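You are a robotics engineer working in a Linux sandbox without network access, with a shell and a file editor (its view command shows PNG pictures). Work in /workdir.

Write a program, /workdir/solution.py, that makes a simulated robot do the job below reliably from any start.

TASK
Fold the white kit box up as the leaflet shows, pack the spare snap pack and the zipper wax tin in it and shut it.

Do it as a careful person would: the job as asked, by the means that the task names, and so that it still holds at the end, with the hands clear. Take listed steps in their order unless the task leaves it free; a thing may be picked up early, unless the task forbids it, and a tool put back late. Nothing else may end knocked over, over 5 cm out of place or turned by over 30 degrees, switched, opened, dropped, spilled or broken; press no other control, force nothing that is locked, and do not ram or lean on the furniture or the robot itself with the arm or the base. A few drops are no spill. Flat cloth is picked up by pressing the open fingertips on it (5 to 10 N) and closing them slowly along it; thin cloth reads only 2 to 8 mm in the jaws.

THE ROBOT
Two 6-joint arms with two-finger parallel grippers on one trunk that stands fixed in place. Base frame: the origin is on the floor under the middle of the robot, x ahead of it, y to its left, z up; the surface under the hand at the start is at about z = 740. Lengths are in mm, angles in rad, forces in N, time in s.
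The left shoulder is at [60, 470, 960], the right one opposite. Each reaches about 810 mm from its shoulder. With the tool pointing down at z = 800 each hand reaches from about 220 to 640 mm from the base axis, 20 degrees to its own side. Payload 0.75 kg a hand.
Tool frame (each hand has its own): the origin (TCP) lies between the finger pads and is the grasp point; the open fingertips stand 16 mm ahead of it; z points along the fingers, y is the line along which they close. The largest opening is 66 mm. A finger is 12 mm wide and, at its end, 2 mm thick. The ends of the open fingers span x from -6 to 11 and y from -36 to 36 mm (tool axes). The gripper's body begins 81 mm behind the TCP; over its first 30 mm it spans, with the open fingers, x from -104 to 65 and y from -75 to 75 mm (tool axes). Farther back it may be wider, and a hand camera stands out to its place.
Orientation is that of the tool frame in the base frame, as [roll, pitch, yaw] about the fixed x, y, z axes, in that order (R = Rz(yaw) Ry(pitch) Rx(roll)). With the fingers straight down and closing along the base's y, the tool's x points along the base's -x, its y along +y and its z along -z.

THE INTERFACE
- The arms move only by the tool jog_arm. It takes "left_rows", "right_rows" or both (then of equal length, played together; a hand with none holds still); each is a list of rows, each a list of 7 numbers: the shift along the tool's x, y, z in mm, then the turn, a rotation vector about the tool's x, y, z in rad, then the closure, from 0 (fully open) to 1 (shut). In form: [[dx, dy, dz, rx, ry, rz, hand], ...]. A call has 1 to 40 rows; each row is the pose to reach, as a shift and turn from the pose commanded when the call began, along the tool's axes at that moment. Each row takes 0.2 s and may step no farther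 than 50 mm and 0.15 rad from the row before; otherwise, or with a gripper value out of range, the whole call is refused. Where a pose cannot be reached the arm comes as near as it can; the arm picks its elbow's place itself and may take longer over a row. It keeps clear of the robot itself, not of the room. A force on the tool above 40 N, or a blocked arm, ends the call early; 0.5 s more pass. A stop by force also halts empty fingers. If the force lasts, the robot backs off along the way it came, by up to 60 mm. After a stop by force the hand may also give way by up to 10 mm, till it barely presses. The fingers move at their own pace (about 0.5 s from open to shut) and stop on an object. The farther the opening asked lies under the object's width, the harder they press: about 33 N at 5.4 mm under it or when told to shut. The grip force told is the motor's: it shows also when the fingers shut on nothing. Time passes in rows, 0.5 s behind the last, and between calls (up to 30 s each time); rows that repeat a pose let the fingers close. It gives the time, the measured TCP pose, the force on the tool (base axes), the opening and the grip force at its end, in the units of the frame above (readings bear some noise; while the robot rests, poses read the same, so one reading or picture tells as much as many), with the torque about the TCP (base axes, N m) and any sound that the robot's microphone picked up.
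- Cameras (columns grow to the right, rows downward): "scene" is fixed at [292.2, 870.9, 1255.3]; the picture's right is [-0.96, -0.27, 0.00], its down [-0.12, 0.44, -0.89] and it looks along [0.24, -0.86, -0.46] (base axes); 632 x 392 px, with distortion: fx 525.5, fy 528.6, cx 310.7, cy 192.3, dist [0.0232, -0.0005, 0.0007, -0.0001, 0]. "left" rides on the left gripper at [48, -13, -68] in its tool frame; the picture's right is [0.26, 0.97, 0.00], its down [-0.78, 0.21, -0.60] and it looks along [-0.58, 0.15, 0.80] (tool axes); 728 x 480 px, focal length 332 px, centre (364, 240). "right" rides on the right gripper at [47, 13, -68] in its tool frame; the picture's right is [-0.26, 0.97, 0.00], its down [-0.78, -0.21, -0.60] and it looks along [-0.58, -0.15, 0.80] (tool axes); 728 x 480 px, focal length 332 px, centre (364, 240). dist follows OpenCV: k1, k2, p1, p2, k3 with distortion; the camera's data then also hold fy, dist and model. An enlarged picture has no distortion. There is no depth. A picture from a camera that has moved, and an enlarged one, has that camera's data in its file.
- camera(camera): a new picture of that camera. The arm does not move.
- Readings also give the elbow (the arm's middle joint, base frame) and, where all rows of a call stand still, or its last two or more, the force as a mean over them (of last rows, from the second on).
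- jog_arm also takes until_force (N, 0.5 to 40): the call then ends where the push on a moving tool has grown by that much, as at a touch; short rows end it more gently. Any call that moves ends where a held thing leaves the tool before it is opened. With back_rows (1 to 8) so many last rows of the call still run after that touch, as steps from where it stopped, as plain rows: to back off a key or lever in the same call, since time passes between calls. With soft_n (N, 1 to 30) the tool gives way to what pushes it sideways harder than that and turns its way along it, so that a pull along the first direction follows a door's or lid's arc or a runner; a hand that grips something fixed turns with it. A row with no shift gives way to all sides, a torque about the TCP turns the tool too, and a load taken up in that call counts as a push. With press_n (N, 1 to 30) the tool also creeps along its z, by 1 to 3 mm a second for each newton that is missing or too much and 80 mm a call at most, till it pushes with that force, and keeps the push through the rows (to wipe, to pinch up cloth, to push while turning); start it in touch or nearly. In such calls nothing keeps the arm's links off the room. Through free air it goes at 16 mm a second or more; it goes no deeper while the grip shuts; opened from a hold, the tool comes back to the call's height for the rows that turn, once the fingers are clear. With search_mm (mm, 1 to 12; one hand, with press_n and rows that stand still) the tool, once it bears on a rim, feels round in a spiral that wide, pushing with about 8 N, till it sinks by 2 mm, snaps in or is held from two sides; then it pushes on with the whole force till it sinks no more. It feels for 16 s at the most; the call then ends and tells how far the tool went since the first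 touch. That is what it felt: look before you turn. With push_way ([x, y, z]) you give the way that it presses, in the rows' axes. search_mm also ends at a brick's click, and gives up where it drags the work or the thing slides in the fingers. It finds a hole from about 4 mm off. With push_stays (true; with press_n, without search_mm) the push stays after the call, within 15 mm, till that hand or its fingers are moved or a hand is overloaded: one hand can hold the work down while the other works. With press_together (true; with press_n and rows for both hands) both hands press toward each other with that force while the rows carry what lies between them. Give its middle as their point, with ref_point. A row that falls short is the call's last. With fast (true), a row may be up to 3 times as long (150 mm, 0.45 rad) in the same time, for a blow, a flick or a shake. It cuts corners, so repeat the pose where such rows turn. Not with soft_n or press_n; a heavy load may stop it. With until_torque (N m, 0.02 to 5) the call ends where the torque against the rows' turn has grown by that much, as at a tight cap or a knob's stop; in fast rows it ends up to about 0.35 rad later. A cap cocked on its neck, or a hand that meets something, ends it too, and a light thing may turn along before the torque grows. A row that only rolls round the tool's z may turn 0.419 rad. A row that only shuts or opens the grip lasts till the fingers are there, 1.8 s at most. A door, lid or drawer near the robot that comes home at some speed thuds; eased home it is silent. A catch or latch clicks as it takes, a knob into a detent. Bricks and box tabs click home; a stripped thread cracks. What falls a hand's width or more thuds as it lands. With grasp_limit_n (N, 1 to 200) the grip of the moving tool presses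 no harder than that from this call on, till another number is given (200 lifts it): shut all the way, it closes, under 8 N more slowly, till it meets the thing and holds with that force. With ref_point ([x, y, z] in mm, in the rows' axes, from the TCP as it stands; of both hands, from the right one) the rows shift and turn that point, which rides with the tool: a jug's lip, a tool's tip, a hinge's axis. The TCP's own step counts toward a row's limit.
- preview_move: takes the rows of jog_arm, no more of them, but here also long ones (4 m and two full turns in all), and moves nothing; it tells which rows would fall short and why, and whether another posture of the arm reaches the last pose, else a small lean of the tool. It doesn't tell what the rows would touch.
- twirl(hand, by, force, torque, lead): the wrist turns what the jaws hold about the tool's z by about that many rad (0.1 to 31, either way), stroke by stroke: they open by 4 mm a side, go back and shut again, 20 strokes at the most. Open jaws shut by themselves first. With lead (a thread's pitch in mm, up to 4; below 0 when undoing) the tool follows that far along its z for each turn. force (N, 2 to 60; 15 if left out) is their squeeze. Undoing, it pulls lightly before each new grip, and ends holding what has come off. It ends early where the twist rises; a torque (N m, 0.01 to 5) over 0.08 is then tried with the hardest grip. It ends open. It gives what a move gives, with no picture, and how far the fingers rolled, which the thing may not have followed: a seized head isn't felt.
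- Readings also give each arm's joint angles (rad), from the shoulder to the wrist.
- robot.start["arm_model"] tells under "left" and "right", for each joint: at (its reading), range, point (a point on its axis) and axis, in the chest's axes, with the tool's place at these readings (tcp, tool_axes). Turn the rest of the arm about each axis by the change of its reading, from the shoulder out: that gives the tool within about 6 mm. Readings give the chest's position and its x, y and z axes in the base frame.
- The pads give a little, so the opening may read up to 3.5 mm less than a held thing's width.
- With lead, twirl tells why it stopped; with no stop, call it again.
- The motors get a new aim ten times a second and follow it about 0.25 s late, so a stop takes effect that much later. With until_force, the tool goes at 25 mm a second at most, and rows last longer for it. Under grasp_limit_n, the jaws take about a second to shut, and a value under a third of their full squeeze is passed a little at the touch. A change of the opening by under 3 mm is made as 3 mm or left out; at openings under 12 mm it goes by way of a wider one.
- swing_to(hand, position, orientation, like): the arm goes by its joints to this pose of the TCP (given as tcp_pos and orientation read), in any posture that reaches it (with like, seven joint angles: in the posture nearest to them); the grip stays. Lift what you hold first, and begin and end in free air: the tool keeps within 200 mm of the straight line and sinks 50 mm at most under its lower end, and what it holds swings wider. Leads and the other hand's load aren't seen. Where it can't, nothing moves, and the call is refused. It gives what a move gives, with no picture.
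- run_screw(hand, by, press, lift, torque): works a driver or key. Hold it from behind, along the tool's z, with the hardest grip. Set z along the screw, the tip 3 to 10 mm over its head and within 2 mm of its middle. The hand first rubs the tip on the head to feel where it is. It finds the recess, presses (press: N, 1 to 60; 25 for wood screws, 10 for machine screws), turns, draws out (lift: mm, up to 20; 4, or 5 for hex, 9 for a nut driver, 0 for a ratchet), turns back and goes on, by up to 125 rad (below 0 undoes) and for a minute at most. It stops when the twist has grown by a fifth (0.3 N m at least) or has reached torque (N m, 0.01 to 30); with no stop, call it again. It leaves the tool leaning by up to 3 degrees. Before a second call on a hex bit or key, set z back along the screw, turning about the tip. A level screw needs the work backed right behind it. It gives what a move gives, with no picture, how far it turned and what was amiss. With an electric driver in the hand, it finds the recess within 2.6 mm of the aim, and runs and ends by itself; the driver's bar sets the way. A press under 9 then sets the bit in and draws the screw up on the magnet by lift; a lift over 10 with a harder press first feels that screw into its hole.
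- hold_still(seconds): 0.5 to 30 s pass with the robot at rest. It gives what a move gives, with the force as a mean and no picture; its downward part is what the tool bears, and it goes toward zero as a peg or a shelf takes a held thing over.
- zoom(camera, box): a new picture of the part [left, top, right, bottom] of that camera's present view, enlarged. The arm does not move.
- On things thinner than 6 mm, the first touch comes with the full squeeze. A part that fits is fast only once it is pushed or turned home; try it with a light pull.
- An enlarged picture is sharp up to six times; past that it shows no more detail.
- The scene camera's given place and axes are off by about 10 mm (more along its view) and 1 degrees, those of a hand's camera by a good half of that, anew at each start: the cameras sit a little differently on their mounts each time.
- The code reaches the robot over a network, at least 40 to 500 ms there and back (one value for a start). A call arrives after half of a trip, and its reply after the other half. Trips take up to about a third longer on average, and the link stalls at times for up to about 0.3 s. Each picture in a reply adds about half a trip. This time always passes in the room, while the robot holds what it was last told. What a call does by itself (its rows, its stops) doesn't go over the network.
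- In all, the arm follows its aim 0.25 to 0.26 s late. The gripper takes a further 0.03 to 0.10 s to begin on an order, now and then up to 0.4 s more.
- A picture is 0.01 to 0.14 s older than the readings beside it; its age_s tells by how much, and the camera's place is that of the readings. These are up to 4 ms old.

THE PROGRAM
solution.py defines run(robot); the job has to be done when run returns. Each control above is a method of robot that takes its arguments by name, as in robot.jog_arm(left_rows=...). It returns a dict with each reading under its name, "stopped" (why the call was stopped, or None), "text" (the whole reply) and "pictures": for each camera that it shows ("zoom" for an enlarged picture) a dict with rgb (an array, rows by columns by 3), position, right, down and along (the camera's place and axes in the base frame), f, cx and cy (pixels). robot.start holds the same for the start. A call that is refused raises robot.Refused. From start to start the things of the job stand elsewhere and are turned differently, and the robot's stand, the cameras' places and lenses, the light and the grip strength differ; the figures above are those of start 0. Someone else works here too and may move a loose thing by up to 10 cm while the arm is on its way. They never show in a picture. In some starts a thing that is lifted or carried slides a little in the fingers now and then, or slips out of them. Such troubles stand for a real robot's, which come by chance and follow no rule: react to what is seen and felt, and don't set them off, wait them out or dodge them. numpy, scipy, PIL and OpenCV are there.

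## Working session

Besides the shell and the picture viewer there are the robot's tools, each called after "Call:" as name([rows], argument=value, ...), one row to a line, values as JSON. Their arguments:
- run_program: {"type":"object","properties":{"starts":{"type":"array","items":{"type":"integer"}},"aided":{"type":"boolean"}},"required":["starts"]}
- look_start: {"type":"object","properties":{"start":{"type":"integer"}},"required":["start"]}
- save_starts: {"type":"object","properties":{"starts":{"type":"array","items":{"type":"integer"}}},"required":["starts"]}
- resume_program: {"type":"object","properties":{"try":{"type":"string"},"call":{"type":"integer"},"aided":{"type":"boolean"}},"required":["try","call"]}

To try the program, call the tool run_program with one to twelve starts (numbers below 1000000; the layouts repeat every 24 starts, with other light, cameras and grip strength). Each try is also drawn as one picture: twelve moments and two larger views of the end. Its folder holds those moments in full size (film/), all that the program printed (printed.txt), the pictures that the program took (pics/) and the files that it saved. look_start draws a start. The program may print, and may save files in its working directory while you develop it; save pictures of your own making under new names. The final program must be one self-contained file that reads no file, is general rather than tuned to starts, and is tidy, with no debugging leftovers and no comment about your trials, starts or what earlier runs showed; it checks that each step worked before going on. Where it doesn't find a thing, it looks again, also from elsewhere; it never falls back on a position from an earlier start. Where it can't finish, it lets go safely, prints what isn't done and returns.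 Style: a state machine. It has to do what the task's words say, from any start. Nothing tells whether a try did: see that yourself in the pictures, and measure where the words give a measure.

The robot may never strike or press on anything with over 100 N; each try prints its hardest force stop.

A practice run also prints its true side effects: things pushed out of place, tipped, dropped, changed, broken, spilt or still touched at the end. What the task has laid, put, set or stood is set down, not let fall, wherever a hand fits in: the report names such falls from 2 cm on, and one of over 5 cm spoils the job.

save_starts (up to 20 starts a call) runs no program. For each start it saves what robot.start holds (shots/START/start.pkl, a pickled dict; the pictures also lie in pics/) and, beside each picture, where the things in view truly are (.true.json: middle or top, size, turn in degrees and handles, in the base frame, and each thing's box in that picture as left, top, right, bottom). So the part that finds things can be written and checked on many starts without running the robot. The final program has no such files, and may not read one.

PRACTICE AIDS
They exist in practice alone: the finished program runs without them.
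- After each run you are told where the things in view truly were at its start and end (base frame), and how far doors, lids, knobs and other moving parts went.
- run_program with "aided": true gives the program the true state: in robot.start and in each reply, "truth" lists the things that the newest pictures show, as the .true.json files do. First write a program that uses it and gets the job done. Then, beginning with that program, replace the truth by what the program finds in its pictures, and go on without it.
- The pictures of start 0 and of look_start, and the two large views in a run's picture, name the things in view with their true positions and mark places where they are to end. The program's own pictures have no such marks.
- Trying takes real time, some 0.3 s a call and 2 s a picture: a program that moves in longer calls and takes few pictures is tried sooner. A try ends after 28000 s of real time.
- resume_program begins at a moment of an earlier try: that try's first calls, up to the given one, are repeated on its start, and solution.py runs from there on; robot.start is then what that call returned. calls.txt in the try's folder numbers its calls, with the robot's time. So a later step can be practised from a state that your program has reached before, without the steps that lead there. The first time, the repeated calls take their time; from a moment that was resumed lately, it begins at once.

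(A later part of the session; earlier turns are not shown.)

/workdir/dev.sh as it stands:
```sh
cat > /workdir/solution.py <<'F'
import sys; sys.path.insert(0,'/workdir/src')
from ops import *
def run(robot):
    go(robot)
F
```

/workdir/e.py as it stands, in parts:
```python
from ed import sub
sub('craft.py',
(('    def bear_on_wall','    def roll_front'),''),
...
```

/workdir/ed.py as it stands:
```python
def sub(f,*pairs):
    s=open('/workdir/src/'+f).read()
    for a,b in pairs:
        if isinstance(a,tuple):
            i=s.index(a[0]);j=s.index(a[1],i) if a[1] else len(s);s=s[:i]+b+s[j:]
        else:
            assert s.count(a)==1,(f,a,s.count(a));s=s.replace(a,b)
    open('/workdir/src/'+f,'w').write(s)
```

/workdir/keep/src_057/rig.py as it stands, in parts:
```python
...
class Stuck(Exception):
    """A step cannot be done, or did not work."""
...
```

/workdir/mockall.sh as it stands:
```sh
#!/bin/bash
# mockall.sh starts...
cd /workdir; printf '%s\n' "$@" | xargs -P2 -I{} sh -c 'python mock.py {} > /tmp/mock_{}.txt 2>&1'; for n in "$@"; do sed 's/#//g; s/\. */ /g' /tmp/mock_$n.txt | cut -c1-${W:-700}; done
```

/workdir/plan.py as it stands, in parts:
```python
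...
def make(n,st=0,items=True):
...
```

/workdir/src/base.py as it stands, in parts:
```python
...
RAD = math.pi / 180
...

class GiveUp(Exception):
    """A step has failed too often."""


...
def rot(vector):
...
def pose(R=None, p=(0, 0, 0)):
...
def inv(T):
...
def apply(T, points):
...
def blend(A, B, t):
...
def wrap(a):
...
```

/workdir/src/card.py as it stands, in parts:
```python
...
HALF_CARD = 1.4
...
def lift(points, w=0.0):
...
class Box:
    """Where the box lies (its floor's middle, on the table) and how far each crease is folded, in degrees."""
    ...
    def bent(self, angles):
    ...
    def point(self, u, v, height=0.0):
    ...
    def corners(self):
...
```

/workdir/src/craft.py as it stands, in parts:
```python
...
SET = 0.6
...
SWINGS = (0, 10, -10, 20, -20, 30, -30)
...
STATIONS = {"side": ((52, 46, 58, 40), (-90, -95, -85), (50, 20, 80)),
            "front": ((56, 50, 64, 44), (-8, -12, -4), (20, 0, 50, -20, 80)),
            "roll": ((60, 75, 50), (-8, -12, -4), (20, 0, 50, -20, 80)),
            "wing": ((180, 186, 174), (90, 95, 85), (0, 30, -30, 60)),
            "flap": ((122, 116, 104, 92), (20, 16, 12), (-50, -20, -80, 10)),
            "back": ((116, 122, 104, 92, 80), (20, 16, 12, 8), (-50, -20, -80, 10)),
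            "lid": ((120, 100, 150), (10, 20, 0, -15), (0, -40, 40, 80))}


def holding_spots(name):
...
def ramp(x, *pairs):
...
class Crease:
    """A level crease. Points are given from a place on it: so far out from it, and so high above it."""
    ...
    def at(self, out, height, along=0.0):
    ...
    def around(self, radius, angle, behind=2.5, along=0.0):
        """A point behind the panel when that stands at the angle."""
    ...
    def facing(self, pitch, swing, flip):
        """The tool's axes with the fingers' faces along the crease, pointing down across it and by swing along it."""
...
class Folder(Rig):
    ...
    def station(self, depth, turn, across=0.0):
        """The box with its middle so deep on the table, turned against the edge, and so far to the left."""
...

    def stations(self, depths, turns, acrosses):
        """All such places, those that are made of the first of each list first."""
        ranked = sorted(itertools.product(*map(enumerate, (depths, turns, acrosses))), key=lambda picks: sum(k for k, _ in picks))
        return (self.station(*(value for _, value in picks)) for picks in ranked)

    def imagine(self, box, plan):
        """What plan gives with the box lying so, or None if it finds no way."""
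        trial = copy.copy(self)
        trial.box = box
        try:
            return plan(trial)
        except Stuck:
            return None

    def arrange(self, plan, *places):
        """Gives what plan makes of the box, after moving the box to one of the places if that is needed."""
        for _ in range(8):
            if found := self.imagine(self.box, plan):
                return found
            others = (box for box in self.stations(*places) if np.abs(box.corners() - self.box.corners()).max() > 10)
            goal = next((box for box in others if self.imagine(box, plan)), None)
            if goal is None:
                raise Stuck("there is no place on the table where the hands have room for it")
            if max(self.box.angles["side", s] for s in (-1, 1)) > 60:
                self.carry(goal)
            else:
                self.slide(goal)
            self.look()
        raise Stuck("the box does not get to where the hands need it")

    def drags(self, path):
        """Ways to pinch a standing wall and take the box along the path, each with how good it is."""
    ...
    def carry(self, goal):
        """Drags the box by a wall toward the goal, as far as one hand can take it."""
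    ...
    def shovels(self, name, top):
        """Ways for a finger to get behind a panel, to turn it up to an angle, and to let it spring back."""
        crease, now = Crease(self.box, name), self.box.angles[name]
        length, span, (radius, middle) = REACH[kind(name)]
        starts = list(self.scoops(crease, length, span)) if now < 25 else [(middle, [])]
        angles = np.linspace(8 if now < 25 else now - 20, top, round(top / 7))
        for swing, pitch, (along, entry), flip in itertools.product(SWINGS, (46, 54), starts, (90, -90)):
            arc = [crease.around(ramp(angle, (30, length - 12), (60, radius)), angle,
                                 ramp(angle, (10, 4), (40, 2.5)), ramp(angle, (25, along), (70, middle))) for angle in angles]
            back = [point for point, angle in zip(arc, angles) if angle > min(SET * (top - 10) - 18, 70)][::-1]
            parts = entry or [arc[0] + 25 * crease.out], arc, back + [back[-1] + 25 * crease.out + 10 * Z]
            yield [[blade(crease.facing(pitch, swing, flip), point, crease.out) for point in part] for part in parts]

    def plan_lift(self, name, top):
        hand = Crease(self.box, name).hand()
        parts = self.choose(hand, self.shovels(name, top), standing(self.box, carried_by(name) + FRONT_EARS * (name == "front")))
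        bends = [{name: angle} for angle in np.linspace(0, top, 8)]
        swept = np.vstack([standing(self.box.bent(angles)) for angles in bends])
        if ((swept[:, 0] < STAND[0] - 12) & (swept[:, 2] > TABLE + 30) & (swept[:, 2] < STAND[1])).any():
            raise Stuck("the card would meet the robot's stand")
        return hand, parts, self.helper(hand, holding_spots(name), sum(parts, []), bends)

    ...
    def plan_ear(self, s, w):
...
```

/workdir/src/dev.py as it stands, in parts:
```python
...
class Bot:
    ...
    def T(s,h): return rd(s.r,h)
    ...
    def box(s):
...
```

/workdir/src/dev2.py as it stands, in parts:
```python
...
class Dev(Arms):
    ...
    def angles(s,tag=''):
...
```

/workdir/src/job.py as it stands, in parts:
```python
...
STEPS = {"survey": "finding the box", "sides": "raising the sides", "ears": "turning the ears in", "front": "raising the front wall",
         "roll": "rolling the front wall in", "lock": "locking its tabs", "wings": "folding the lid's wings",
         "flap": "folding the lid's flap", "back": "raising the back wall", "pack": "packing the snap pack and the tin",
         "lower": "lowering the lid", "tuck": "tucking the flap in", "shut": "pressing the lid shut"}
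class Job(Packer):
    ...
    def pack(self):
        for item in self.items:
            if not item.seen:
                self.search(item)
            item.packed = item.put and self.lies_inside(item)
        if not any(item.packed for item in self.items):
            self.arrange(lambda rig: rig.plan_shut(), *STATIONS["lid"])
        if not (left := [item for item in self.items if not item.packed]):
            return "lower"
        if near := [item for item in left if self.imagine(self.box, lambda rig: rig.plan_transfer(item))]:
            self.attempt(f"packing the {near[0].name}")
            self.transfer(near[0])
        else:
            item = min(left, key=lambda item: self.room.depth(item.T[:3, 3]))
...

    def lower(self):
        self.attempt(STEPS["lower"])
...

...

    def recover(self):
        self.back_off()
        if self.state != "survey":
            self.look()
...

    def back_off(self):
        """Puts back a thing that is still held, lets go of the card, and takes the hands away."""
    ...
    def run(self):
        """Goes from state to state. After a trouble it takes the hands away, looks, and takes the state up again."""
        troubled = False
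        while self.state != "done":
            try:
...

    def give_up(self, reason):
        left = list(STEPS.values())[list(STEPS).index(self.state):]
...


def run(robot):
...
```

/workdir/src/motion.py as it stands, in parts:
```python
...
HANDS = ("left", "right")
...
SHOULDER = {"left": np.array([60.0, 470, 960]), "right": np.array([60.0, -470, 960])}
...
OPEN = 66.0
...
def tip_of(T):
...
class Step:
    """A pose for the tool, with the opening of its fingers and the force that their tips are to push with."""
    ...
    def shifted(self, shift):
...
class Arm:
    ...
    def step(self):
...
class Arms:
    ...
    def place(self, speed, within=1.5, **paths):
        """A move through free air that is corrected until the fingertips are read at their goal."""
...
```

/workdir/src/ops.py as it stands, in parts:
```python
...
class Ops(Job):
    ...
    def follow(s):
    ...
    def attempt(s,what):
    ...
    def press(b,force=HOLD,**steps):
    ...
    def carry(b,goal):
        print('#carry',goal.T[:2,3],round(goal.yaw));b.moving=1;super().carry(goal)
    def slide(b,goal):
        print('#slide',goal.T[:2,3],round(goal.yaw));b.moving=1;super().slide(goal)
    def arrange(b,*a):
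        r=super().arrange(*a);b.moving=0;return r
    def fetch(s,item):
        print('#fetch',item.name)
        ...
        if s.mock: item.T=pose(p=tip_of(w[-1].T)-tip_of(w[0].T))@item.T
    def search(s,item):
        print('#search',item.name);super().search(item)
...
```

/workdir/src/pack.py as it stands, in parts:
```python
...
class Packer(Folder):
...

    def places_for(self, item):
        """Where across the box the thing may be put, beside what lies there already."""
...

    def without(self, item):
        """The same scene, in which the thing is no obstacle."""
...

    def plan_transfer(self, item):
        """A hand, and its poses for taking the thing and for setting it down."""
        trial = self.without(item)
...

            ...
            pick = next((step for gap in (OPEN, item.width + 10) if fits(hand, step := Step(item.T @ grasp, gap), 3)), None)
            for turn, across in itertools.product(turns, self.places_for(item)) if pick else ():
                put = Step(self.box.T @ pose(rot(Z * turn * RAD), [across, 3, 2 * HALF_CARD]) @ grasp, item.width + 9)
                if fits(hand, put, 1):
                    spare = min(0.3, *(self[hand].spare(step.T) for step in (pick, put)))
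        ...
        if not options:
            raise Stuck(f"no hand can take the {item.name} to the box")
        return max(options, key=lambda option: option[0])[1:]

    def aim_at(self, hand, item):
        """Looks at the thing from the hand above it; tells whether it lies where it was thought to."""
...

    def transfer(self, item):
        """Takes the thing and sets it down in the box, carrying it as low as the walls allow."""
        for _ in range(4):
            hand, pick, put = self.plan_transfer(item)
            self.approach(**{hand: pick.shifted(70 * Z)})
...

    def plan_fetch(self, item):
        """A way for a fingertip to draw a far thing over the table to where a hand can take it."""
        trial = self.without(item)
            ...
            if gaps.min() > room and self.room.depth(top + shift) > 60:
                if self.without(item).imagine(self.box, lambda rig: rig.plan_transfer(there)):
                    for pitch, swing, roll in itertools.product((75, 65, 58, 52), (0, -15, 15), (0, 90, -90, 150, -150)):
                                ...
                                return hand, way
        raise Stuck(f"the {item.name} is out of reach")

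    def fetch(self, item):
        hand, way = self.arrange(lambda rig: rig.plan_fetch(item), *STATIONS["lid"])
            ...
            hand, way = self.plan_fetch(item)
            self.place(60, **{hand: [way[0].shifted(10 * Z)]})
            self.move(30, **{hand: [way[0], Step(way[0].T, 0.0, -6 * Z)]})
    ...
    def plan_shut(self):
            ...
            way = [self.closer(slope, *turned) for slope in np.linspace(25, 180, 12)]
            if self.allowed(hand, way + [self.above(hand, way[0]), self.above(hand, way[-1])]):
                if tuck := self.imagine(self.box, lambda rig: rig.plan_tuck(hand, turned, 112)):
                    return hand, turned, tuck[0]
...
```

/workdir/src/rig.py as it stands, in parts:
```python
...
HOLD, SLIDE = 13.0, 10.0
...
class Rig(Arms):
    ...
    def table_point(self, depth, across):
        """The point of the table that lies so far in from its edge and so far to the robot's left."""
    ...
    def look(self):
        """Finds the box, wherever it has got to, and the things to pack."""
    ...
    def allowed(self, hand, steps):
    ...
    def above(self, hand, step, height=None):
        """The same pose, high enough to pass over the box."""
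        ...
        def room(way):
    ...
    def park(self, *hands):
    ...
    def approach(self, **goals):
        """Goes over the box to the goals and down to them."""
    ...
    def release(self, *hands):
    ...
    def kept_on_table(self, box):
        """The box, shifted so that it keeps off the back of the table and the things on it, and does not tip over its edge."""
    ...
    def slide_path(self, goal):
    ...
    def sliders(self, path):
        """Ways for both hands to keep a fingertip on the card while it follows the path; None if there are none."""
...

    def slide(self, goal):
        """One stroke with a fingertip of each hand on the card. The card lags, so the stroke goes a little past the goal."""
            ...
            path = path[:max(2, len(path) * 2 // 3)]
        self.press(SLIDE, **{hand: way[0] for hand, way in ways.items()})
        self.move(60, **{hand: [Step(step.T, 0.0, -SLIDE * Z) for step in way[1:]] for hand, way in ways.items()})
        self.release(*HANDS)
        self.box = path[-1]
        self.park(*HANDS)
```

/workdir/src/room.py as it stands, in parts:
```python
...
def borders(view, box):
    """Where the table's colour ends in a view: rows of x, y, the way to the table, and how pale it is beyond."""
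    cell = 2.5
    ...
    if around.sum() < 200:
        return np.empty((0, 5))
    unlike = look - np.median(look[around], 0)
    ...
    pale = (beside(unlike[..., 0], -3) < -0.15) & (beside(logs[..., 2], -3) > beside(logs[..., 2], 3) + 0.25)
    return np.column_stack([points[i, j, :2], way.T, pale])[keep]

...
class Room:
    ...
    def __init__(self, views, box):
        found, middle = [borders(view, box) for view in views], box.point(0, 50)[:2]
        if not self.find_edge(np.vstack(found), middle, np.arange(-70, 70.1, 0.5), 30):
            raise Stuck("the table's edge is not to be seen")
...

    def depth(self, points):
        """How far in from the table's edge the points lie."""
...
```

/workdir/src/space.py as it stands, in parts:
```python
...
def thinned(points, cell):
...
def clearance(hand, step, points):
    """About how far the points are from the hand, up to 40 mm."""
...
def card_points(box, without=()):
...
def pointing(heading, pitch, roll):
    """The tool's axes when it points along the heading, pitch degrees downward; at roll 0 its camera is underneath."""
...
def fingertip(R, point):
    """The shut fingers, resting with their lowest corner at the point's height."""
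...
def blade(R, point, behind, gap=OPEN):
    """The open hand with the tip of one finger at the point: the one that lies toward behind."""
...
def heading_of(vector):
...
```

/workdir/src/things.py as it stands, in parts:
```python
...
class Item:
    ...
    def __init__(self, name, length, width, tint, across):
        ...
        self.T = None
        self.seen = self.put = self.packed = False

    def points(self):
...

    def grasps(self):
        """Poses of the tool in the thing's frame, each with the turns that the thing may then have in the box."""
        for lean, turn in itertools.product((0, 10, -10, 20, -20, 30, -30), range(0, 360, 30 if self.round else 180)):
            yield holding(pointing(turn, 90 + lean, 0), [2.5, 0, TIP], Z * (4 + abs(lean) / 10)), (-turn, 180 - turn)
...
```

```bash
cd /workdir && grep -l "rooms.pkl" *.py; grep -n "rooms.pkl','wb'" *.py; cat $(grep -l "rooms.pkl','wb'" *.py) | head -30; cat src/dev.py | head -30
```

```text
mock.py
plan.py
t14.py
t5.py
t5.py:12:Image.fromarray(np.vstack([np.hstack(T[i:i+6]) for i in range(0,24,6)])).save('pics/m.png');pickle.dump(rooms,open('rooms.pkl','wb'))
import sys; sys.path.insert(0,'src')
from room import *
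import pickle
from PIL import Image
S=pickle.load(open('scenes.pkl','rb'));T=[];rooms={}
for s in range(24):
    d=pickle.load(open(f'shots/{s}/start.pkl','rb'));v=View(d['pictures']['scene'],'scene');v.eye=S[s][0]
    R=Room([v],Box(S[s][1]));print(s,round(heading_of(R.inward)),round(R.edge),round(R.back),end=' | ');rooms[s]=R
    r=4.4;xs=np.arange(800,130,-r);ys=np.arange(520,-400,-r);G=grid(xs,ys,TABLE);im,ok=v.colours(G);im=(im*ok[...,None]).astype('u1').copy()
    D=R.depth(G);im[np.abs(D)<r/2]=(0,255,0);im[np.abs(D-R.back)<r/2]=(255,0,0)
    cv2.putText(im,str(s),(3,14),0,.5,(0,255,0),2);T.append(im)
Image.fromarray(np.vstack([np.hstack(T[i:i+6]) for i in range(0,24,6)])).save('pics/m.png');pickle.dump(rooms,open('rooms.pkl','wb'))
from base import *
from kin0 import *
import time, pickle
np.set_printoptions(precision=1,suppress=True,linewidth=200)
def rd(r,h): return pose(Rotation.from_euler('xyz',r[h+'_orientation']).as_matrix(),r[h+'_tcp_pos'])
class Bot:
    def __init__(s,robot):
        s.robot=robot;s.r=robot.start
        s.cmd={h:rd(s.r,h) for h in SH}
        if s.r['time_s']<.1:
            for h in SH: s.cmd[h][:3,:3]=np.diag([-1.,1,-1])
        s.grip={h:(1. if s.r[h+'_finger_gap']<10 else 0.) for h in SH}
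        s.truth={};s.upd(s.r)
    def upd(s,r):
        for t in r.get('truth') or []: s.truth[t['name'].replace('white kit box ','')]=t
    def T(s,h): return rd(s.r,h)
    def go(s,step=30,turn=0.14,hold=0,grip={},verbose=True,**kw):
        paths={h:kw.pop(h) for h in list(kw) if h in SH}
        for h in paths:
            if not isinstance(paths[h],list): paths[h]=[paths[h]]
        s.grip.update(grip)
        n=len(next(iter(paths.values())));seq={h:[] for h in paths};prev={h:s.cmd[h] for h in paths}
        for i in range(n):
            k=1
            for h in paths:
                D=inv(prev[h])@paths[h][i]
                k=max(k,math.ceil(np.linalg.norm(D[:3,3])/step),math.ceil(np.linalg.norm(rotvec(D[:3,:3]))/turn))
            for h in paths:
                seq[h]+=[blend(prev[h],paths[h][i],(j+1)/k) for j in range(k)];prev[h]=paths[h][i]
        for h in paths: seq[h]+=[seq[h][-1]]*hold
```

```bash
cd /workdir && python - <<'E'
from ed import sub
sub('room.py',
('''    """Where the table's colour ends in a view: rows of x, y, the way to the table, and how pale it is beyond."""''',
 '''    """Where the table's colour ends in a view (rows of x, y, the way to the table, and how pale it is beyond), and where it is."""'''),
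("        return np.empty((0, 5))","        return np.empty((0, 5)), points[card]"),
("    return np.column_stack([points[i, j, :2], way.T, pale])[keep]","    return np.column_stack([points[i, j, :2], way.T, pale])[keep], points[card | seen & (wood > 0.4)]"),
('''        found, middle = [borders(view, box) for view in views], box.point(0, 50)[:2]
''','''        found, top = zip(*(borders(view, box) for view in views))
        self.top, middle = thinned(np.vstack(top), 10), box.point(0, 50)[:2]
'''),
('''    def depth(self, points):''','''    def bare(self, point):
        """Whether the table's own top was seen all round the point."""
        return 40 < self.depth(point) < self.back - 40 and (np.linalg.norm(self.top - point, axis=1) < 40).sum() > 44

    def depth(self, points):'''))
sub('craft.py',
('''            "lid": ((120, 100, 150), (10, 20, 0, -15), (0, -40, 40, 80))}
''','''            "lid": ((120, 100, 150), (10, 20, 0, -15), (0, -40, 40, 80))}
ALONG_EDGE = (0, 50, -50, 100, -100, 150, -150, 200, -200, 250, -250)
'''),
(('    def stations(self, depths','    def imagine'),'''    def stations(self, depths, turns, acrosses):
        """All such places, the first of each list first. For a table that stands askew, mirrored and farther ones follow."""
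        skew = heading_of(self.room.inward)
        more_turns = [*turns, *(180 - turn for turn in turns), *(turn - skew for turn in turns)]
        for lists in (depths, turns, acrosses), (depths[:3], more_turns, np.add(ALONG_EDGE, 3 * skew)):
            for picks in sorted(itertools.product(*map(enumerate, lists)), key=lambda picks: sum(k for k, _ in picks)):
                yield self.station(*(value for _, value in picks))

    def leads_to(self, goal):
        """Whether the goal is another place than the box's, with nothing to pack lying between the two."""
        if np.abs(goal.corners() - self.box.corners()).max() < 10:
            return False
        return np.linalg.norm(np.diff([box.point(0, 45) for box in self.slide_path(goal)], axis=0), axis=1).max() < 120

'''),
(('        for _ in range(8):\n            if found :=','            if max(self.box.angles["side", s]'),'''        for _ in range(12):
            if found := self.imagine(self.box, plan):
                return found
            goal = next((box for box in self.stations(*places) if self.imagine(box, plan) and self.leads_to(box)), None)
            if goal is None:
                raise Crowded("there is no place on the table where the hands have room for it")
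'''))
sub('base.py',('class GiveUp','class Crowded(Stuck):\n    """There is no room for a step."""\n\n\nclass GiveUp'))
E
python t5.py; python - <<'E'
import sys;sys.path.insert(0,'/workdir')
from plan import *
for n in (14,3):
    R=ROOMS[n]
    for x in range(760,180,-40): print(x,''.join('#' if R.bare(np.array([x,y,740.])) else '.' for y in range(700,-400,-20)))
E
```

```text
0 0 309 362 | 1 0 257 341 | 2 0 259 375 | 3 0 256 358 | 4 0 257 355 | 5 -1 256 366 | 6 0 251 365 | 7 0 256 361 | 8 0 260 353 | 9 0 260 373 | 10 0 309 356 | 11 1 260 350 | 12 0 251 374 | 13 0 261 368 | 14 44 311 331 | 15 0 261 363 | 16 0 258 351 | 17 0 305 346 | 18 0 295 354 | 19 0 253 368 | 20 0 307 375 | 21 0 308 372 | 22 0 259 358 | 23 0 260 373 | 760 .......................................................
720 .............................####......................
680 ...........................#######.....................
640 .........................##########....................
600 .......................###......####...................
560 .....................######.....#####..................
520 ...................##########..######..................
480 .................##################....................
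440 ...............##############..........................
400 .............################..........................
360 ...........##################..........................
320 .........##################............................
280 .......##################..............................
240 .....##################................................
200 ............#########..................................
760 .......................................................
720 .......................................................
680 .......................................................
640 .......................................................
600 .......................................................
560 ................#####################################..
520 ................#####################################..
480 .................###############################.......
440 .................###############################.......
400 ..................############################......#..
360 ...................###########################......#..
320 ...................##################################..
280 .......................................................
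240 .......................................................
200 .......................................................
```

```bash
cd /workdir && python - <<'E'
from ed import sub
sub('rig.py',
(('    def slide(self, goal):','        self.press(SLIDE'),'''    def puller(self, goal):
        """A path on which one fingertip draws the card by its middle toward the goal without turning it, and that hand's way."""
        path = self.slide_path(Box(pose(p=goal.point(0, 45) - self.box.point(0, 45)) @ self.box.T, goal.angles))
        points = [box.point(0, 45, 2 * HALF_CARD) for box in path]
        hand = min(HANDS, key=lambda hand: np.linalg.norm(points[0] - SHOULDER[hand]))
        way = (fingertip(pointing(heading_of(point - SHOULDER[hand]), 68, 0), point) for point in points)
        way = list(itertools.takewhile(lambda step: self.allowed(hand, [step]), way))
        if len(way) < 3:
            raise Stuck("the hands cannot reach the box together")
        return path[:len(way)], {hand: way}

    def slide(self, goal):
        """One stroke with a fingertip of each hand on the card. The card lags, so the stroke goes a little past the goal."""
        path = self.slide_path(goal)
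        path.append(Box(blend(path[-2].T, path[-1].T, 1.3), goal.angles))
        while not (ways := self.sliders(path)) and len(path) > 2:
            path = path[:max(2, len(path) * 2 // 3)]
        if not ways:
            path, ways = self.puller(goal)
'''),
('''        self.release(*HANDS)
        self.box = path[-1]
        self.park(*HANDS)''','''        self.release(*ways)
        self.box = path[-1]
        self.park(*ways)'''))
sub('pack.py',
(('    def places_for(self, item):','    def without'),'''    def places_inside(self, item):
        """Where on the box's floor the thing may be put, beside what lies there already."""
        taken = [apply(inv(self.box.T) @ other.T, other.corners)[:, 0] for other in self.items
                 if other is not item and other.packed]
        half, places = item.corners[:, 0].max(), []
        for side in (1, -1):
            inner = max((side * corners).max() for corners in taken) if taken else -np.inf
            if inner + 2 * half + 5 < 72:
                across = np.clip((inner + 72) / 2, abs(item.across), 70 - half) if taken else abs(item.across)
                places.append(self.box.T @ pose(p=[side * across, 3, 2 * HALF_CARD]))
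        return places

    def places_aside(self, item):
        """Free places on the table, as far out as each hand reaches on its own side."""
        trial, places = self.without(item), []
        taken = np.vstack([card_points(self.box), trial.obstacles])
        for hand in HANDS:
            points = (self.table_point(depth, share * SHOULDER[hand][1])
                      for share in np.arange(1.3, 0.6, -0.04) for depth in range(50, 320, 20))
            free = (pose(rot(Z * (heading_of(self.room.inward) + turn) * RAD), point) for point in points
                    if self.room.bare(point) and np.linalg.norm((taken - point)[:, :2], axis=1).min() > 55 for turn in (0, 90))
            reached = (T for T in free if any(trial.allowed(hand, [Step(T @ grasp, OPEN)]) for grasp, _ in item.grasps([0])))
            places += itertools.islice(reached, 4)
        return places

'''),
('''    def plan_transfer(self, item):
        """A hand, and its poses for taking the thing and for setting it down."""''','''    def plan_transfer(self, item, places):
        """A hand, and its poses for taking the thing and for setting it down at one of the places."""'''),
('''            for turn, across in itertools.product(turns, self.places_for(item)) if pick else ():
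                put = Step(self.box.T @ pose(rot(Z * turn * RAD), [across, 3, 2 * HALF_CARD]) @ grasp, item.width + 9)
''','''            for turn, place in itertools.product(turns, places) if pick else ():
                put = Step(place @ pose(rot(Z * turn * RAD)) @ grasp, item.width + 9)
'''),
('''f"no hand can take the {item.name} to the box"''','''f"no hand can take the {item.name} to its place"'''),
('''    def transfer(self, item):
        """Takes the thing and sets it down in the box, carrying it as low as the walls allow."""''','''    def transfer(self, item, places):
        """Takes the thing and sets it down at one of the places, carrying it as low as the walls allow."""'''),
("            hand, pick, put = self.plan_transfer(item)","            hand, pick, put = self.plan_transfer(item, places)"),
('''    def plan_fetch(self, item):
        """A way for a fingertip to draw a far thing over the table to where a hand can take it."""''','''    def plan_fetch(self, item, places):
        """A way for a fingertip to draw a far thing over the table to where a hand can take it to one of the places."""'''),
("rig.plan_transfer(there)","rig.plan_transfer(there, places)"),
('''raise Stuck(f"the {item.name} is out of reach")''','''raise Stuck(f"the {item.name} is out of reach")'''),
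(('    def fetch(self, item):','            self.place(60, **{hand: [way[0].shifted(10'),'''    def fetch(self, item, places):
        hand, way = self.plan_fetch(item, places)
        self.approach(**{hand: Step(way[0].shifted(60 * Z).T, OPEN)})
        if self.aim_at(hand, item):
            hand, way = self.plan_fetch(item, places)
'''))
sub('things.py',
('    def grasps(self):','    def grasps(self, leans=(0, 10, -10, 20, -20, 30, -30)):'),
('itertools.product((0, 10, -10, 20, -20, 30, -30), range','itertools.product(leans, range'),
('self.seen = self.put = self.packed = False','self.seen = self.put = self.packed = False'))
sub('job.py',
(('        if near := [item for item in left','    def lower(self)'),'''        item = min(left, key=lambda item: (not self.can_transfer(item, self.places_inside(item)), self.room.depth(item.T[:3, 3])))
        if not self.can_transfer(item, self.places_inside(item)):
            self.arrange(lambda rig: rig.plan_fetch(item, rig.places_inside(item)), *STATIONS["lid"])
        self.shift(item, self.places_inside(item))
        return "pack"

    def can_transfer(self, item, places):
        return bool(self.imagine(self.box, lambda rig: rig.plan_transfer(item, places)))

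    def shift(self, item, places):
        """Takes a thing to one of the places, or draws it nearer if it lies too far off for that."""
        if self.can_transfer(item, places):
            self.attempt(f"taking the {item.name}")
            self.transfer(item, places)
        else:
            self.attempt(f"drawing the {item.name} nearer")
            self.fetch(item, places)
        self.look()

'''),
('''    def recover(self):
        self.back_off()
''','''    def make_room(self):
        """Sets the things to pack aside, out of the way of the folding."""
        for item in self.items:
            if not item.seen:
                self.search(item)
        if not (loose := [item for item in self.items if not item.put]):
            raise GiveUp("there is no place on the table where the hands have room for it")
        item = min(loose, key=lambda item: self.room.depth(item.T[:3, 3]))
        self.shift(item, self.places_aside(item))
        return self.state

    def recover(self):
        self.back_off()
'''),
(('        troubled = False\n','    def give_up'),'''        step = None
        while self.state != "done":
            try:
                self.state, step = (step or getattr(self, self.state))(), None
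            except Crowded:
                step = self.make_room
            except (Stuck, ValueError, self.robot.Refused) as trouble:
                print(f"While {STEPS[self.state]}: {trouble}.")
                self.attempt(f"getting on with {STEPS[self.state]}")
                step = self.recover

'''))
sub('ops.py',(("    def fetch(s,item):","    def search"),'''    def fetch(s,item,places):
        print('#fetch',item.name)
        if s.mock: w=s.plan_fetch(item,places)[1]
        super().fetch(item,places)
        if s.mock: item.T=pose(p=tip_of(w[-1].T)-tip_of(w[0].T))@item.T
    def transfer(s,item,places):
        super().transfer(item,places);print('#shifted',item.name,item.T[:2,3].round())
    def puller(s,goal):
        r=super().puller(goal);print('#single',r[0][-1].T[:2,3].round());return r
'''))
E
sh dev.sh; time python mock.py 14 | cut -c1-3000
```

```text
#fetch zipper wax tin While raising the sides: the zipper wax tin is out of reach. #fetch zipper wax tin While raising the sides: the zipper wax tin is out of reach. #fetch zipper wax tin While raising the sides: the zipper wax tin is out of reach. #fetch zipper wax tin While raising the sides: the zipper wax tin is out of reach. #fetch zipper wax tin While raising the sides: the zipper wax tin is out of reach. END folding ('side', -1) did not work 14 ok 41 calls 72 s; cpu 302
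real	5m2.522s
user	5m0.630s
sys	0m0.075s
```

```bash
cd /workdir && cat > t39.py <<'E'
from plan import *
import time
b=make(14,0)
for it in b.items:
    t=time.time();P=b.places_aside(it);print(it.name,[T[:2,3].round() for T in P],time.time()-t,b.can_transfer(it,P))
taken=card_points(b.box)
for x in range(400,180,-20):
    print(x,''.join(('#' if np.linalg.norm((taken-[x,y,0])[:,:2],axis=1).min()<1+5 else '+' if np.linalg.norm((taken-[x,y,0])[:,:2],axis=1).min()<50 else 'R' if any(b.allowed('left',[Step(pose(rot(Z*a*RAD),[x,y,740])@g,OPEN)]) for a in (44,134) for g,_ in b.items[1].grasps([0])) else 'o') if b.room.bare(np.array([x,y,740.])) else '.' for y in range(700,200,-10)))
import cProfile
cProfile.run("[b.imagine(box,lambda r:r.plan_lift('side'and('side',-1),158)) for box in itertools.islice(b.stations(*STATIONS['side']),120)]",'/tmp/p')
import pstats;pstats.Stats('/tmp/p').sort_stats('cumtime').print_stats(14)
E
python t39.py | cut -c1-170
```

```text
spare snap pack [] 0.06419515609741211 False
zipper wax tin [] 0.06494140625 False
400 .........................#+#######################
380 .......................+##########################
360 .....................+++##########################
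340 ...................+++++++#############+##########
320 .................o++++++############+#############
300 ...............oo+++++############################
280 .............ooo+++++####+########+##############.
260 ...........ooooo++++##+########+###############...
240 .........oooooRR++++++######+################.....
220 .......ooooooooooo+++++####################.......
200 ........................###########+#####.........
Tue Dec 29 00:11:04 2026    /tmp/p

         30890639 function calls (30890391 primitive calls) in 38.049 seconds

   Ordered by: cumulative time
   List reduced from 138 to 14 due to restriction <14>

   ncalls  tottime  percall  cumtime  percall filename:lineno(function)
        1    0.000    0.000   38.049   38.049 {built-in method builtins.exec}
        1    0.001    0.001   38.048   38.048 <string>:1(<module>)
      120    0.002    0.000   37.944    0.316 /workdir/src/craft.py:101(imagine)
      120    0.000    0.000   37.938    0.316 <string>:1(<lambda>)
      120    0.001    0.000   37.938    0.316 /workdir/src/craft.py:219(plan_lift)
      120    0.146    0.001   37.910    0.316 /workdir/src/craft.py:159(choose)
    13112    0.929    0.000   31.046    0.002 /workdir/src/craft.py:206(shovels)
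   532672    2.163    0.000   19.874    0.000 /workdir/src/craft.py:68(facing)
   532672    4.207    0.000   14.258    0.000 /workdir/src/space.py:92(pointing)
  2165002    1.092    0.000   13.417    0.000 /workdir/src/base.py:28(rot)
  2165002   11.987    0.000   11.987    0.000 {Rodrigues}
    25984    0.112    0.000    5.097    0.000 /workdir/src/rig.py:203(above)
   532672    1.135    0.000    4.943    0.000 /workdir/src/space.py:108(blade)
    26104    0.350    0.000    4.317    0.000 /workdir/src/card.py:107(corners)
```

```bash
cd /workdir && python - <<'E'
from ed import sub
sub('craft.py',
(('        for swing, pitch, (along, entry), flip in itertools','    def plan_lift'),'''        paths = []
        for along, entry in starts:
            arc = [crease.around(ramp(angle, (30, length - 12), (60, radius)), angle,
                                 ramp(angle, (10, 4), (40, 2.5)), ramp(angle, (25, along), (70, middle))) for angle in angles]
            back = [point for point, angle in zip(arc, angles) if angle > min(SET * (top - 10) - 18, 70)][::-1]
            paths.append((entry or [arc[0] + 25 * crease.out], arc, back + [back[-1] + 25 * crease.out + 10 * Z]))
        for swing, pitch, parts, flip in itertools.product(SWINGS, (46, 54), paths, (90, -90)):
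            finger = blade(crease.facing(pitch, swing, flip), np.zeros(3), crease.out)
            yield [[finger.shifted(point) for point in part] for part in parts]

'''),
('''            if self.allowed(hand, way + [self.above(hand, way[0]), self.above(hand, way[-1])]):
                if all(clearance(hand, step, walls) > room''','''            if self.allowed(hand, way) and self.allowed(hand, [self.above(hand, way[0]), self.above(hand, way[-1])]):
                if all(clearance(hand, step, walls) > room'''))
sub('pack.py',
('''.min() > 55 for turn in (0, 90))
            reached = (T for T in free if any(trial.allowed(hand, [Step(T @ grasp, OPEN)]) for grasp, _ in item.grasps([0])))
            places += itertools.islice(reached, 4)''','''.min() > 48 for turn in (0, 90))
            reached = (T for T in free if any(trial.allowed(hand, [Step(T @ grasp, OPEN)]) for grasp, _ in item.grasps()))
            places += itertools.islice(reached, 4)'''))
sub('things.py',('    def grasps(self, leans=(0, 10, -10, 20, -20, 30, -30)):','    def grasps(self):'),
('itertools.product(leans, range','itertools.product((0, 10, -10, 20, -20, 30, -30), range'))
sub('job.py',
(('        if not (loose := [item for item in self.items if not item.put]):','    def recover'),'''        if all(item.put for item in self.items):
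            raise Stuck("there is no place on the table where the hands have room for it")
        while loose := [item for item in self.items if not item.put]:
            item = min(loose, key=lambda item: self.room.depth(item.T[:3, 3]))
            self.shift(item, self.places_aside(item))
        return self.state

'''))
sub('craft.py',('raise Crowded("there is no place on the table where the hands have room for it")','raise Crowded()'))
E
sed -i 's/b.items\[1\].grasps(\[0\])/b.items[1].grasps()/; /cProfile/d; /pstats/d' t39.py; python t39.py | cut -c1-170;  time timeout 500 python mock.py 14 | cut -c1-3000
```

```text
spare snap pack [] 0.11813688278198242 False
zipper wax tin [array([637., 208.]), array([637., 208.])] 0.06592822074890137 False
400 .........................#+#######################
380 .......................+##########################
360 .....................+++##########################
340 ...................+++++++#############+##########
320 .................R++++++############+#############
300 ...............RR+++++############################
280 .............RRR+++++####+########+##############.
260 ...........oooRR++++##+########+###############...
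240 .........oooooRR++++++######+################.....
220 .......oooooooooRR+++++####################.......
200 ........................###########+#####.........
#fetch zipper wax tin While raising the sides: the zipper wax tin is out of reach. #fetch zipper wax tin While raising the sides: the zipper wax tin is out of reach. #fetch zipper wax tin While raising the sides: the zipper wax tin is out of reach. #fetch zipper wax tin While raising the sides: the zipper wax tin is out of reach. #fetch zipper wax tin While raising the sides: the zipper wax tin is out of reach. END folding ('side', -1) did not work 14 ok 41 calls 72 s; cpu 51
real	0m51.393s
user	0m51.300s
sys	0m0.068s
```

```bash
cd /workdir && python - <<'E'
from ed import sub
sub('pack.py',
('''        for hand in HANDS:
            points = (self.table_point(depth, share * SHOULDER[hand][1])
                      for share in np.arange(1.3, 0.6, -0.04) for depth in range(50, 320, 20))
''','''        for hand, side in zip(HANDS, (1, -1)):
            points = (self.table_point(depth, side * across) for across in range(900, 320, -15) for depth in range(50, 320, 15))
'''))
E
python t39.py | head -2| cut -c1-170;  time timeout 500 python mock.py 14 | cut -c1-3000
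```

```text
spare snap pack [array([232., 557.]), array([243., 546.]), array([232., 535.]), array([316., 535.])] 0.18422603607177734 True
zipper wax tin [array([285., 568.]), array([285., 568.]), array([232., 557.]), array([232., 557.])] 0.24683141708374023 True
#shifted zipper wax tin [232. 557.] #shifted spare snap pack [327. 525.] #slide [462.9  25.7] -46 While raising the sides: the hands cannot reach the box together. #slide [462.9  25.7] -46 While raising the sides: the hands cannot reach the box together. #slide [462.9  25.7] -46 While raising the sides: the hands cannot reach the box together. #slide [462.9  25.7] -46 While raising the sides: the hands cannot reach the box together. END folding ('side', -1) did not work 14 ok 64 calls 117 s; cpu 15
real	0m15.436s
user	0m15.325s
sys	0m0.090s
```

```bash
cd /workdir && python - <<'E'
from ed import sub
sub('rig.py',
('''        way = (fingertip(pointing(heading_of(point - SHOULDER[hand]), 68, 0), point) for point in points)
        way = list(itertools.takewhile(lambda step: self.allowed(hand, [step]), way))
''','''        ways = ([fingertip(pointing(heading_of(point - SHOULDER[hand]), pitch, roll), point) for point in points]
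                for pitch in (82, 72, 62) for roll in (0, 90, -90))
        way = max((list(itertools.takewhile(lambda step: self.allowed(hand, [step]), way)) for way in ways), key=len)
'''))
E
time timeout 560 python mock.py 14 | cut -c1-3000
```

```text
#shifted zipper wax tin [232. 557.] #shifted spare snap pack [327. 525.] #slide [462.9  25.7] -46 #single [536.  40.] #slide [462.9  25.7] -46 #slide [462.9  25.7] -46 #slide [462.9  25.7] -46 While raising the sides: the hands cannot reach the box together. #slide [462.9  25.7] -46 While raising the sides: the hands cannot reach the box together. #slide [462.9  25.7] -46 While raising the sides: the hands cannot reach the box together. #slide [462.9  25.7] -46 While raising the sides: the hands cannot reach the box together. END folding ('side', -1) did not work 14 ok 91 calls 167 s; cpu 16
real	0m16.526s
user	0m16.430s
sys	0m0.071s
```

```bash
cd /workdir && sed -i "s|print('#slide',goal.T\[:2,3\],round(goal.yaw));b.moving=1;super().slide(goal)|print('#slide',goal.T[:2,3].round(),round(goal.yaw));b.moving=1;super().slide(goal);print('#s->',b.box.T[:2,3].round(),round(b.box.yaw))|; s|print('#carry',goal.T\[:2,3\],round(goal.yaw));b.moving=1;super().carry(goal)|print('#carry',goal.T[:2,3].round(),round(goal.yaw));b.moving=1;super().carry(goal);print('#c->',b.box.T[:2,3].round(),round(b.box.yaw))|" src/ops.py; timeout 560 python mock.py 14 | cut -c1-500; cat > t40.py <<'E'
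from plan import *
b=make(14,0,items=False)
# for which (turn, depth of the middle, across) can the two hands turn the card by 20 degrees clockwise?
for turn in (23,0,-25,-50,-70):
    print('turn',turn)
    for d in (60,90,120,160):
        row=[]
        for a in (-50,0,50,100,150,200):
            c=b.table_point(d,a)
            def box(t): 
                B=Box.at(0,0,44+t);return b.kept_on_table(Box(pose(p=np.r_[(c-B.point(0,45))[:2],0])@B.T))
            b.box=box(turn);path=b.slide_path(box(turn-20));row.append('ok' if b.sliders(path) else '..')
        print(d,*row)
E
python t40.py
```

```text
#shifted zipper wax tin [232. 557.] #shifted spare snap pack [327. 525.] #slide [463.  26.] -46 #single [536.  40.] #s-> [536.  40.] 67 #slide [463.  26.] -46 #s-> [534.  34.] 59 #slide [463.  26.] -46 #s-> [530.  29.] 51 #slide [463.  26.] -46 While raising the sides: the hands cannot reach the box together. #slide [463.  26.] -46 While raising the sides: the hands cannot reach the box together. #slide [463.  26.] -46 While raising the sides: the hands cannot reach the box together. #slide [463
turn 23
60 .. .. .. .. .. ..
90 ok ok ok ok ok ok
120 ok ok ok ok ok ok
160 ok ok ok ok ok ok
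turn 0
60 .. .. .. .. .. ..
90 ok ok ok ok ok ok
120 ok ok ok ok ok ok
160 ok ok ok ok ok ok
turn -25
60 ok ok ok ok ok ok
90 ok ok ok ok ok ok
120 ok ok ok ok ok ok
160 ok ok ok ok ok ok
turn -50
60 ok ok ok ok ok ok
90 ok ok ok ok ok ok
120 ok ok ok ok ok ok
160 ok ok ok ok ok ok
turn -70
60 ok ok ok ok ok ok
90 ok ok ok ok ok ok
120 ok ok ok ok ok ok
160 .. ok ok ok ok ok
```

```bash
cd /workdir && python - <<'E'
from ed import sub
sub('rig.py',
('''        """A path on which one fingertip draws the card by its middle toward the goal without turning it, and that hand's way."""
        path = self.slide_path(Box(pose(p=goal.point(0, 45) - self.box.point(0, 45)) @ self.box.T, goal.angles))
''','''        """A path on which one fingertip draws the card by its middle to a place behind the goal, and that hand's way."""
        shift = goal.point(0, 45) + 45 * lift(self.room.inward) - self.box.point(0, 45)
        path = self.slide_path(Box(pose(p=shift) @ self.box.T, goal.angles))
'''))
E
time timeout 560 python mock.py 14 | cut -c1-3000
```

```text
#shifted zipper wax tin [232. 557.] #shifted spare snap pack [327. 525.] #slide [463.  26.] -46 #single [569.  71.] #s-> [569.  71.] 67 #slide [463.  26.] -46 #s-> [491.  12.] -5 #carry [463.  26.] -46 #c-> [463.  26.] -46 #carry [419.  95.] -98 #c-> [419.  95.] -98 While turning the ears in: there is no place on the table where the hands have room for it. While turning the ears in: there is no place on the table where the hands have room for it. While turning the ears in: there is no place on the table where the hands have room for it. While turning the ears in: there is no place on the table where the hands have room for it. While turning the ears in: there is no place on the table where the hands have room for it. END folding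 ('ear', 1, 1) did not work 14 ok 181 calls 371 s; cpu 49
real	0m49.853s
user	0m49.716s
sys	0m0.108s
```

```bash
cd /workdir && cat > t41.py <<'E'
from plan import *
import craft
def fm(b,plans,depths,turns,A):
    print(' '*26,*[f'{a:<{len(plans)}}' for a in A])
    for t in turns:
        for d in depths:
            row=[]
            for a in A:
                box=b.station(d,t,a);o=''
                for k,p in plans.items():
                    c='.'
                    for h in HANDS:
                        craft.Crease.hand=lambda s:h
                        if b.imagine(box,p): c=h[0] if c=='.' else 'B'
                    o+=c
                row.append(o)
            print(f'turn {t:4d} depth {d:3d} ({b.room.depth(box.T[:3,3]):3.0f})',*row,flush=True)
def wi(**k): return lambda r:setattr(r,'box',r.box.bent(k))
if __name__=='__main__':
  A=(-50,0,50,100,150,200,250)
  b=make(14,1,items=False)
  fm(b,{'a':lambda r:r.plan_ear(-1,1),'b':lambda r:r.plan_ear(-1,-1),'c':lambda r:r.plan_ear(1,1),'d':lambda r:r.plan_ear(1,-1)},(50,),(-60,-75,-90,-105,-120,-135,-150,-165,-180,165,150),A)
E
time python t41.py
```

```text
                           -50  0    50   100  150  200  250 
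turn  -60 depth  50 ( 44) .r.. .... .... .... .... .... ....
turn  -75 depth  50 ( 57) .... .r.. .r.. .r.. .... .... ....
turn  -90 depth  50 ( 68) ...r .r.r ...r ...r .... .... ....
turn -105 depth  50 ( 64) ...r .... .... .... ...r ...r ....
turn -120 depth  50 ( 45) .... ...r ...r ...r ...r ...r ...r
turn -135 depth  50 ( 50) .... .... .... ll.r ll.r ll.r ll.r
turn -150 depth  50 ( 50) .l.. .l.. .l.. llrr ll.r ll.r ll..
turn -165 depth  50 ( 65) .... .... .... ll.. llrr llr. ll..
turn -180 depth  50 ( 68) .... .... ...l ...l ...l ..rl ....
turn  165 depth  50 ( 56) .... .... ...l ...l ..ll ..Bl ..B.
turn  150 depth  50 ( 58) ...l ...l ...l ..ll ..Bl ..Bl ..l.
real	0m26.287s
user	0m26.217s
sys	0m0.058s
```

```bash
cd /workdir && python - <<'E'
from ed import sub
sub('craft.py',
('''        more_turns = [*turns, *(180 - turn for turn in turns), *(turn - skew for turn in turns)]
''','''        others = sorted(range(0, 360, 12), key=lambda turn: abs(wrap((skew + turn - self.box.yaw) * RAD)))
        more_turns = [*turns, *(180 - turn for turn in turns), *others]
'''),
("mirrored and farther ones follow","mirrored and other ones follow"))
E
time timeout 560 python mock.py 14 | cut -c1-3000
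```

```text
#shifted zipper wax tin [232. 557.] #shifted spare snap pack [327. 525.] #slide [463.  26.] -46 #single [569.  71.] #s-> [569.  71.] 67 #slide [463.  26.] -46 #s-> [491.  12.] -5 #carry [463.  26.] -46 #c-> [463.  26.] -46 #carry [419.  95.] -100 #c-> [419.  95.] -100 #carry [419.  95.] -112 #c-> [419.  95.] -112 #carry [500.  14.] 36 #c-> [500.  14.] 36 #carry [463.  57.] 32 #c-> [463.  57.] 32 #carry [666.  21.] 134 #c-> [613.  13.] 75 #carry [666.  21.] 134 While folding the lid's wings: no hand can take the box there. #carry [666.  21.] 134 While folding the lid's wings: no hand can take the box there. #carry [666.  21.] 134 While folding the lid's wings: no hand can take the box there. #carry [666.  21.] 134 While folding the lid's wings: no hand can take the box there. #carry [666.  21.] 134 While folding the lid's wings: no hand can take the box there. END folding ('wing', -1) did not work 14 ok 309 calls 650 s; cpu 57
real	0m57.090s
user	0m56.848s
sys	0m0.169s
```

```bash
cd /workdir && python - <<'E'
from ed import sub
sub('craft.py',
(('    def leads_to(self, goal):','    def imagine'),'''    def walled(self):
        return max(self.box.angles["side", s] for s in (-1, 1)) > 60

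    def leads_to(self, goal):
        """Whether the goal is another place than the box's, within a hand's reach, and nothing to pack lies between the two."""
        if np.abs(goal.corners() - self.box.corners()).max() < 10:
            return False
        path = self.slide_path(goal)
        if np.linalg.norm(np.diff([box.point(0, 45) for box in path], axis=0), axis=1).max() > 120:
            return False
        return not self.walled() or self.imagine(goal, lambda rig: any(rig.drags(path[:-4:-1])))

'''),
('''            if max(self.box.angles["side", s] for s in (-1, 1)) > 60:
                self.carry(goal)''','''            if self.walled():
                self.carry(goal)'''))
E
time timeout 560 python mock.py 14 | cut -c1-3000
```

```text
#shifted zipper wax tin [232. 557.] #shifted spare snap pack [327. 525.] #slide [463.  26.] -46 #single [569.  71.] #s-> [569.  71.] 67 #slide [463.  26.] -46 #s-> [491.  12.] -5 #carry [463.  26.] -46 #c-> [463.  26.] -46 #carry [419.  95.] -100 #c-> [419.  95.] -100 #carry [419.  95.] -112 #c-> [419.  95.] -112 #carry [500.  14.] 36 #c-> [500.  14.] 36 #carry [463.  57.] 32 #c-> [463.  57.] 32 #carry [594.  95.] 134 #c-> [594.  95.] 134 #carry [595. -14.] 64 #c-> [599.   3.] 88 #carry [595. -14.] 64 #c-> [595. -14.] 64 #carry [504.  95.] -156 #c-> [591.  18.] 89 #carry [504.  95.] -156 #c-> [530.  99.] 172 #carry [510.  95.] -156 #c-> [510.  95.] -156 #shifted zipper wax tin [477.  77.] #shifted spare snap pack [539. 105.] END done 14 ok 450 calls 1021 s; cpu 137
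real	2m17.759s
user	2m17.351s
sys	0m0.412s
```

```bash
cd /workdir; W=2000 ./mockall.sh $(seq 0 13) $(seq 15 23) | grep -o "WARN[^]]*\]\|END.*\|While[^.]*\|single\|zipper wax tin \[[0-9]* *[0-9]\{3\}"
```

```text
zipper wax tin [394
END done 0 ok 340 calls 790 s; cpu 9
zipper wax tin [343
END done 1 ok 340 calls 787 s; cpu 14
zipper wax tin [345
END done 2 ok 348 calls 798 s; cpu 14
zipper wax tin [342
END done 3 ok 342 calls 803 s; cpu 14
zipper wax tin [343
END done 4 ok 359 calls 835 s; cpu 14
zipper wax tin [340
END done 5 ok 343 calls 789 s; cpu 13
zipper wax tin [336
END done 6 ok 352 calls 828 s; cpu 14
zipper wax tin [342
END done 7 ok 341 calls 802 s; cpu 13
zipper wax tin [345
WARN call 308 {'right back': 1} ['fetch', 'fetch', 'approach', 'travel', 'move']
END done 8 ok 350 calls 809 s; cpu 14
zipper wax tin [346
END done 9 ok 340 calls 801 s; cpu 13
zipper wax tin [394
WARN call 315 {'right back': 15} ['fetch', 'fetch', 'approach', 'travel', 'move']
END done 10 ok 357 calls 817 s; cpu 11
zipper wax tin [346
END done 11 ok 338 calls 773 s; cpu 13
WARN call 138 {'right stand': 1} ['ears', 'fold_ear', 'approach', 'place', 'move']
zipper wax tin [336
END done 12 ok 349 calls 815 s; cpu 14
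zipper wax tin [346
END done 13 ok 349 calls 811 s; cpu 14
zipper wax tin [347
END done 15 ok 341 calls 805 s; cpu 13
zipper wax tin [344
END done 16 ok 350 calls 807 s; cpu 13
zipper wax tin [390
END done 17 ok 340 calls 799 s; cpu 10
zipper wax tin [380
WARN call 319 {'right back': 23} ['fetch', 'fetch', 'approach', 'travel', 'move']
END done 18 ok 361 calls 836 s; cpu 11
WARN call 130 {'right stand': 1} ['ears', 'fold_ear', 'approach', 'place', 'move']
zipper wax tin [410
END done 19 ok 341 calls 794 s; cpu 13
zipper wax tin [392
END done 20 ok 340 calls 783 s; cpu 11
WARN call 308 {'right back': 1} ['fetch', 'fetch', 'approach', 'travel', 'move']
WARN call 312 {'right limit': [0 44, 0 64, 1 83, 1 4, 0 21, 3 04]
zipper wax tin [465
END done 21 ok 350 calls 817 s; cpu 12
zipper wax tin [345
END done 22 ok 341 calls 789 s; cpu 13
zipper wax tin [346
END done 23 ok 351 calls 815 s; cpu 13
```

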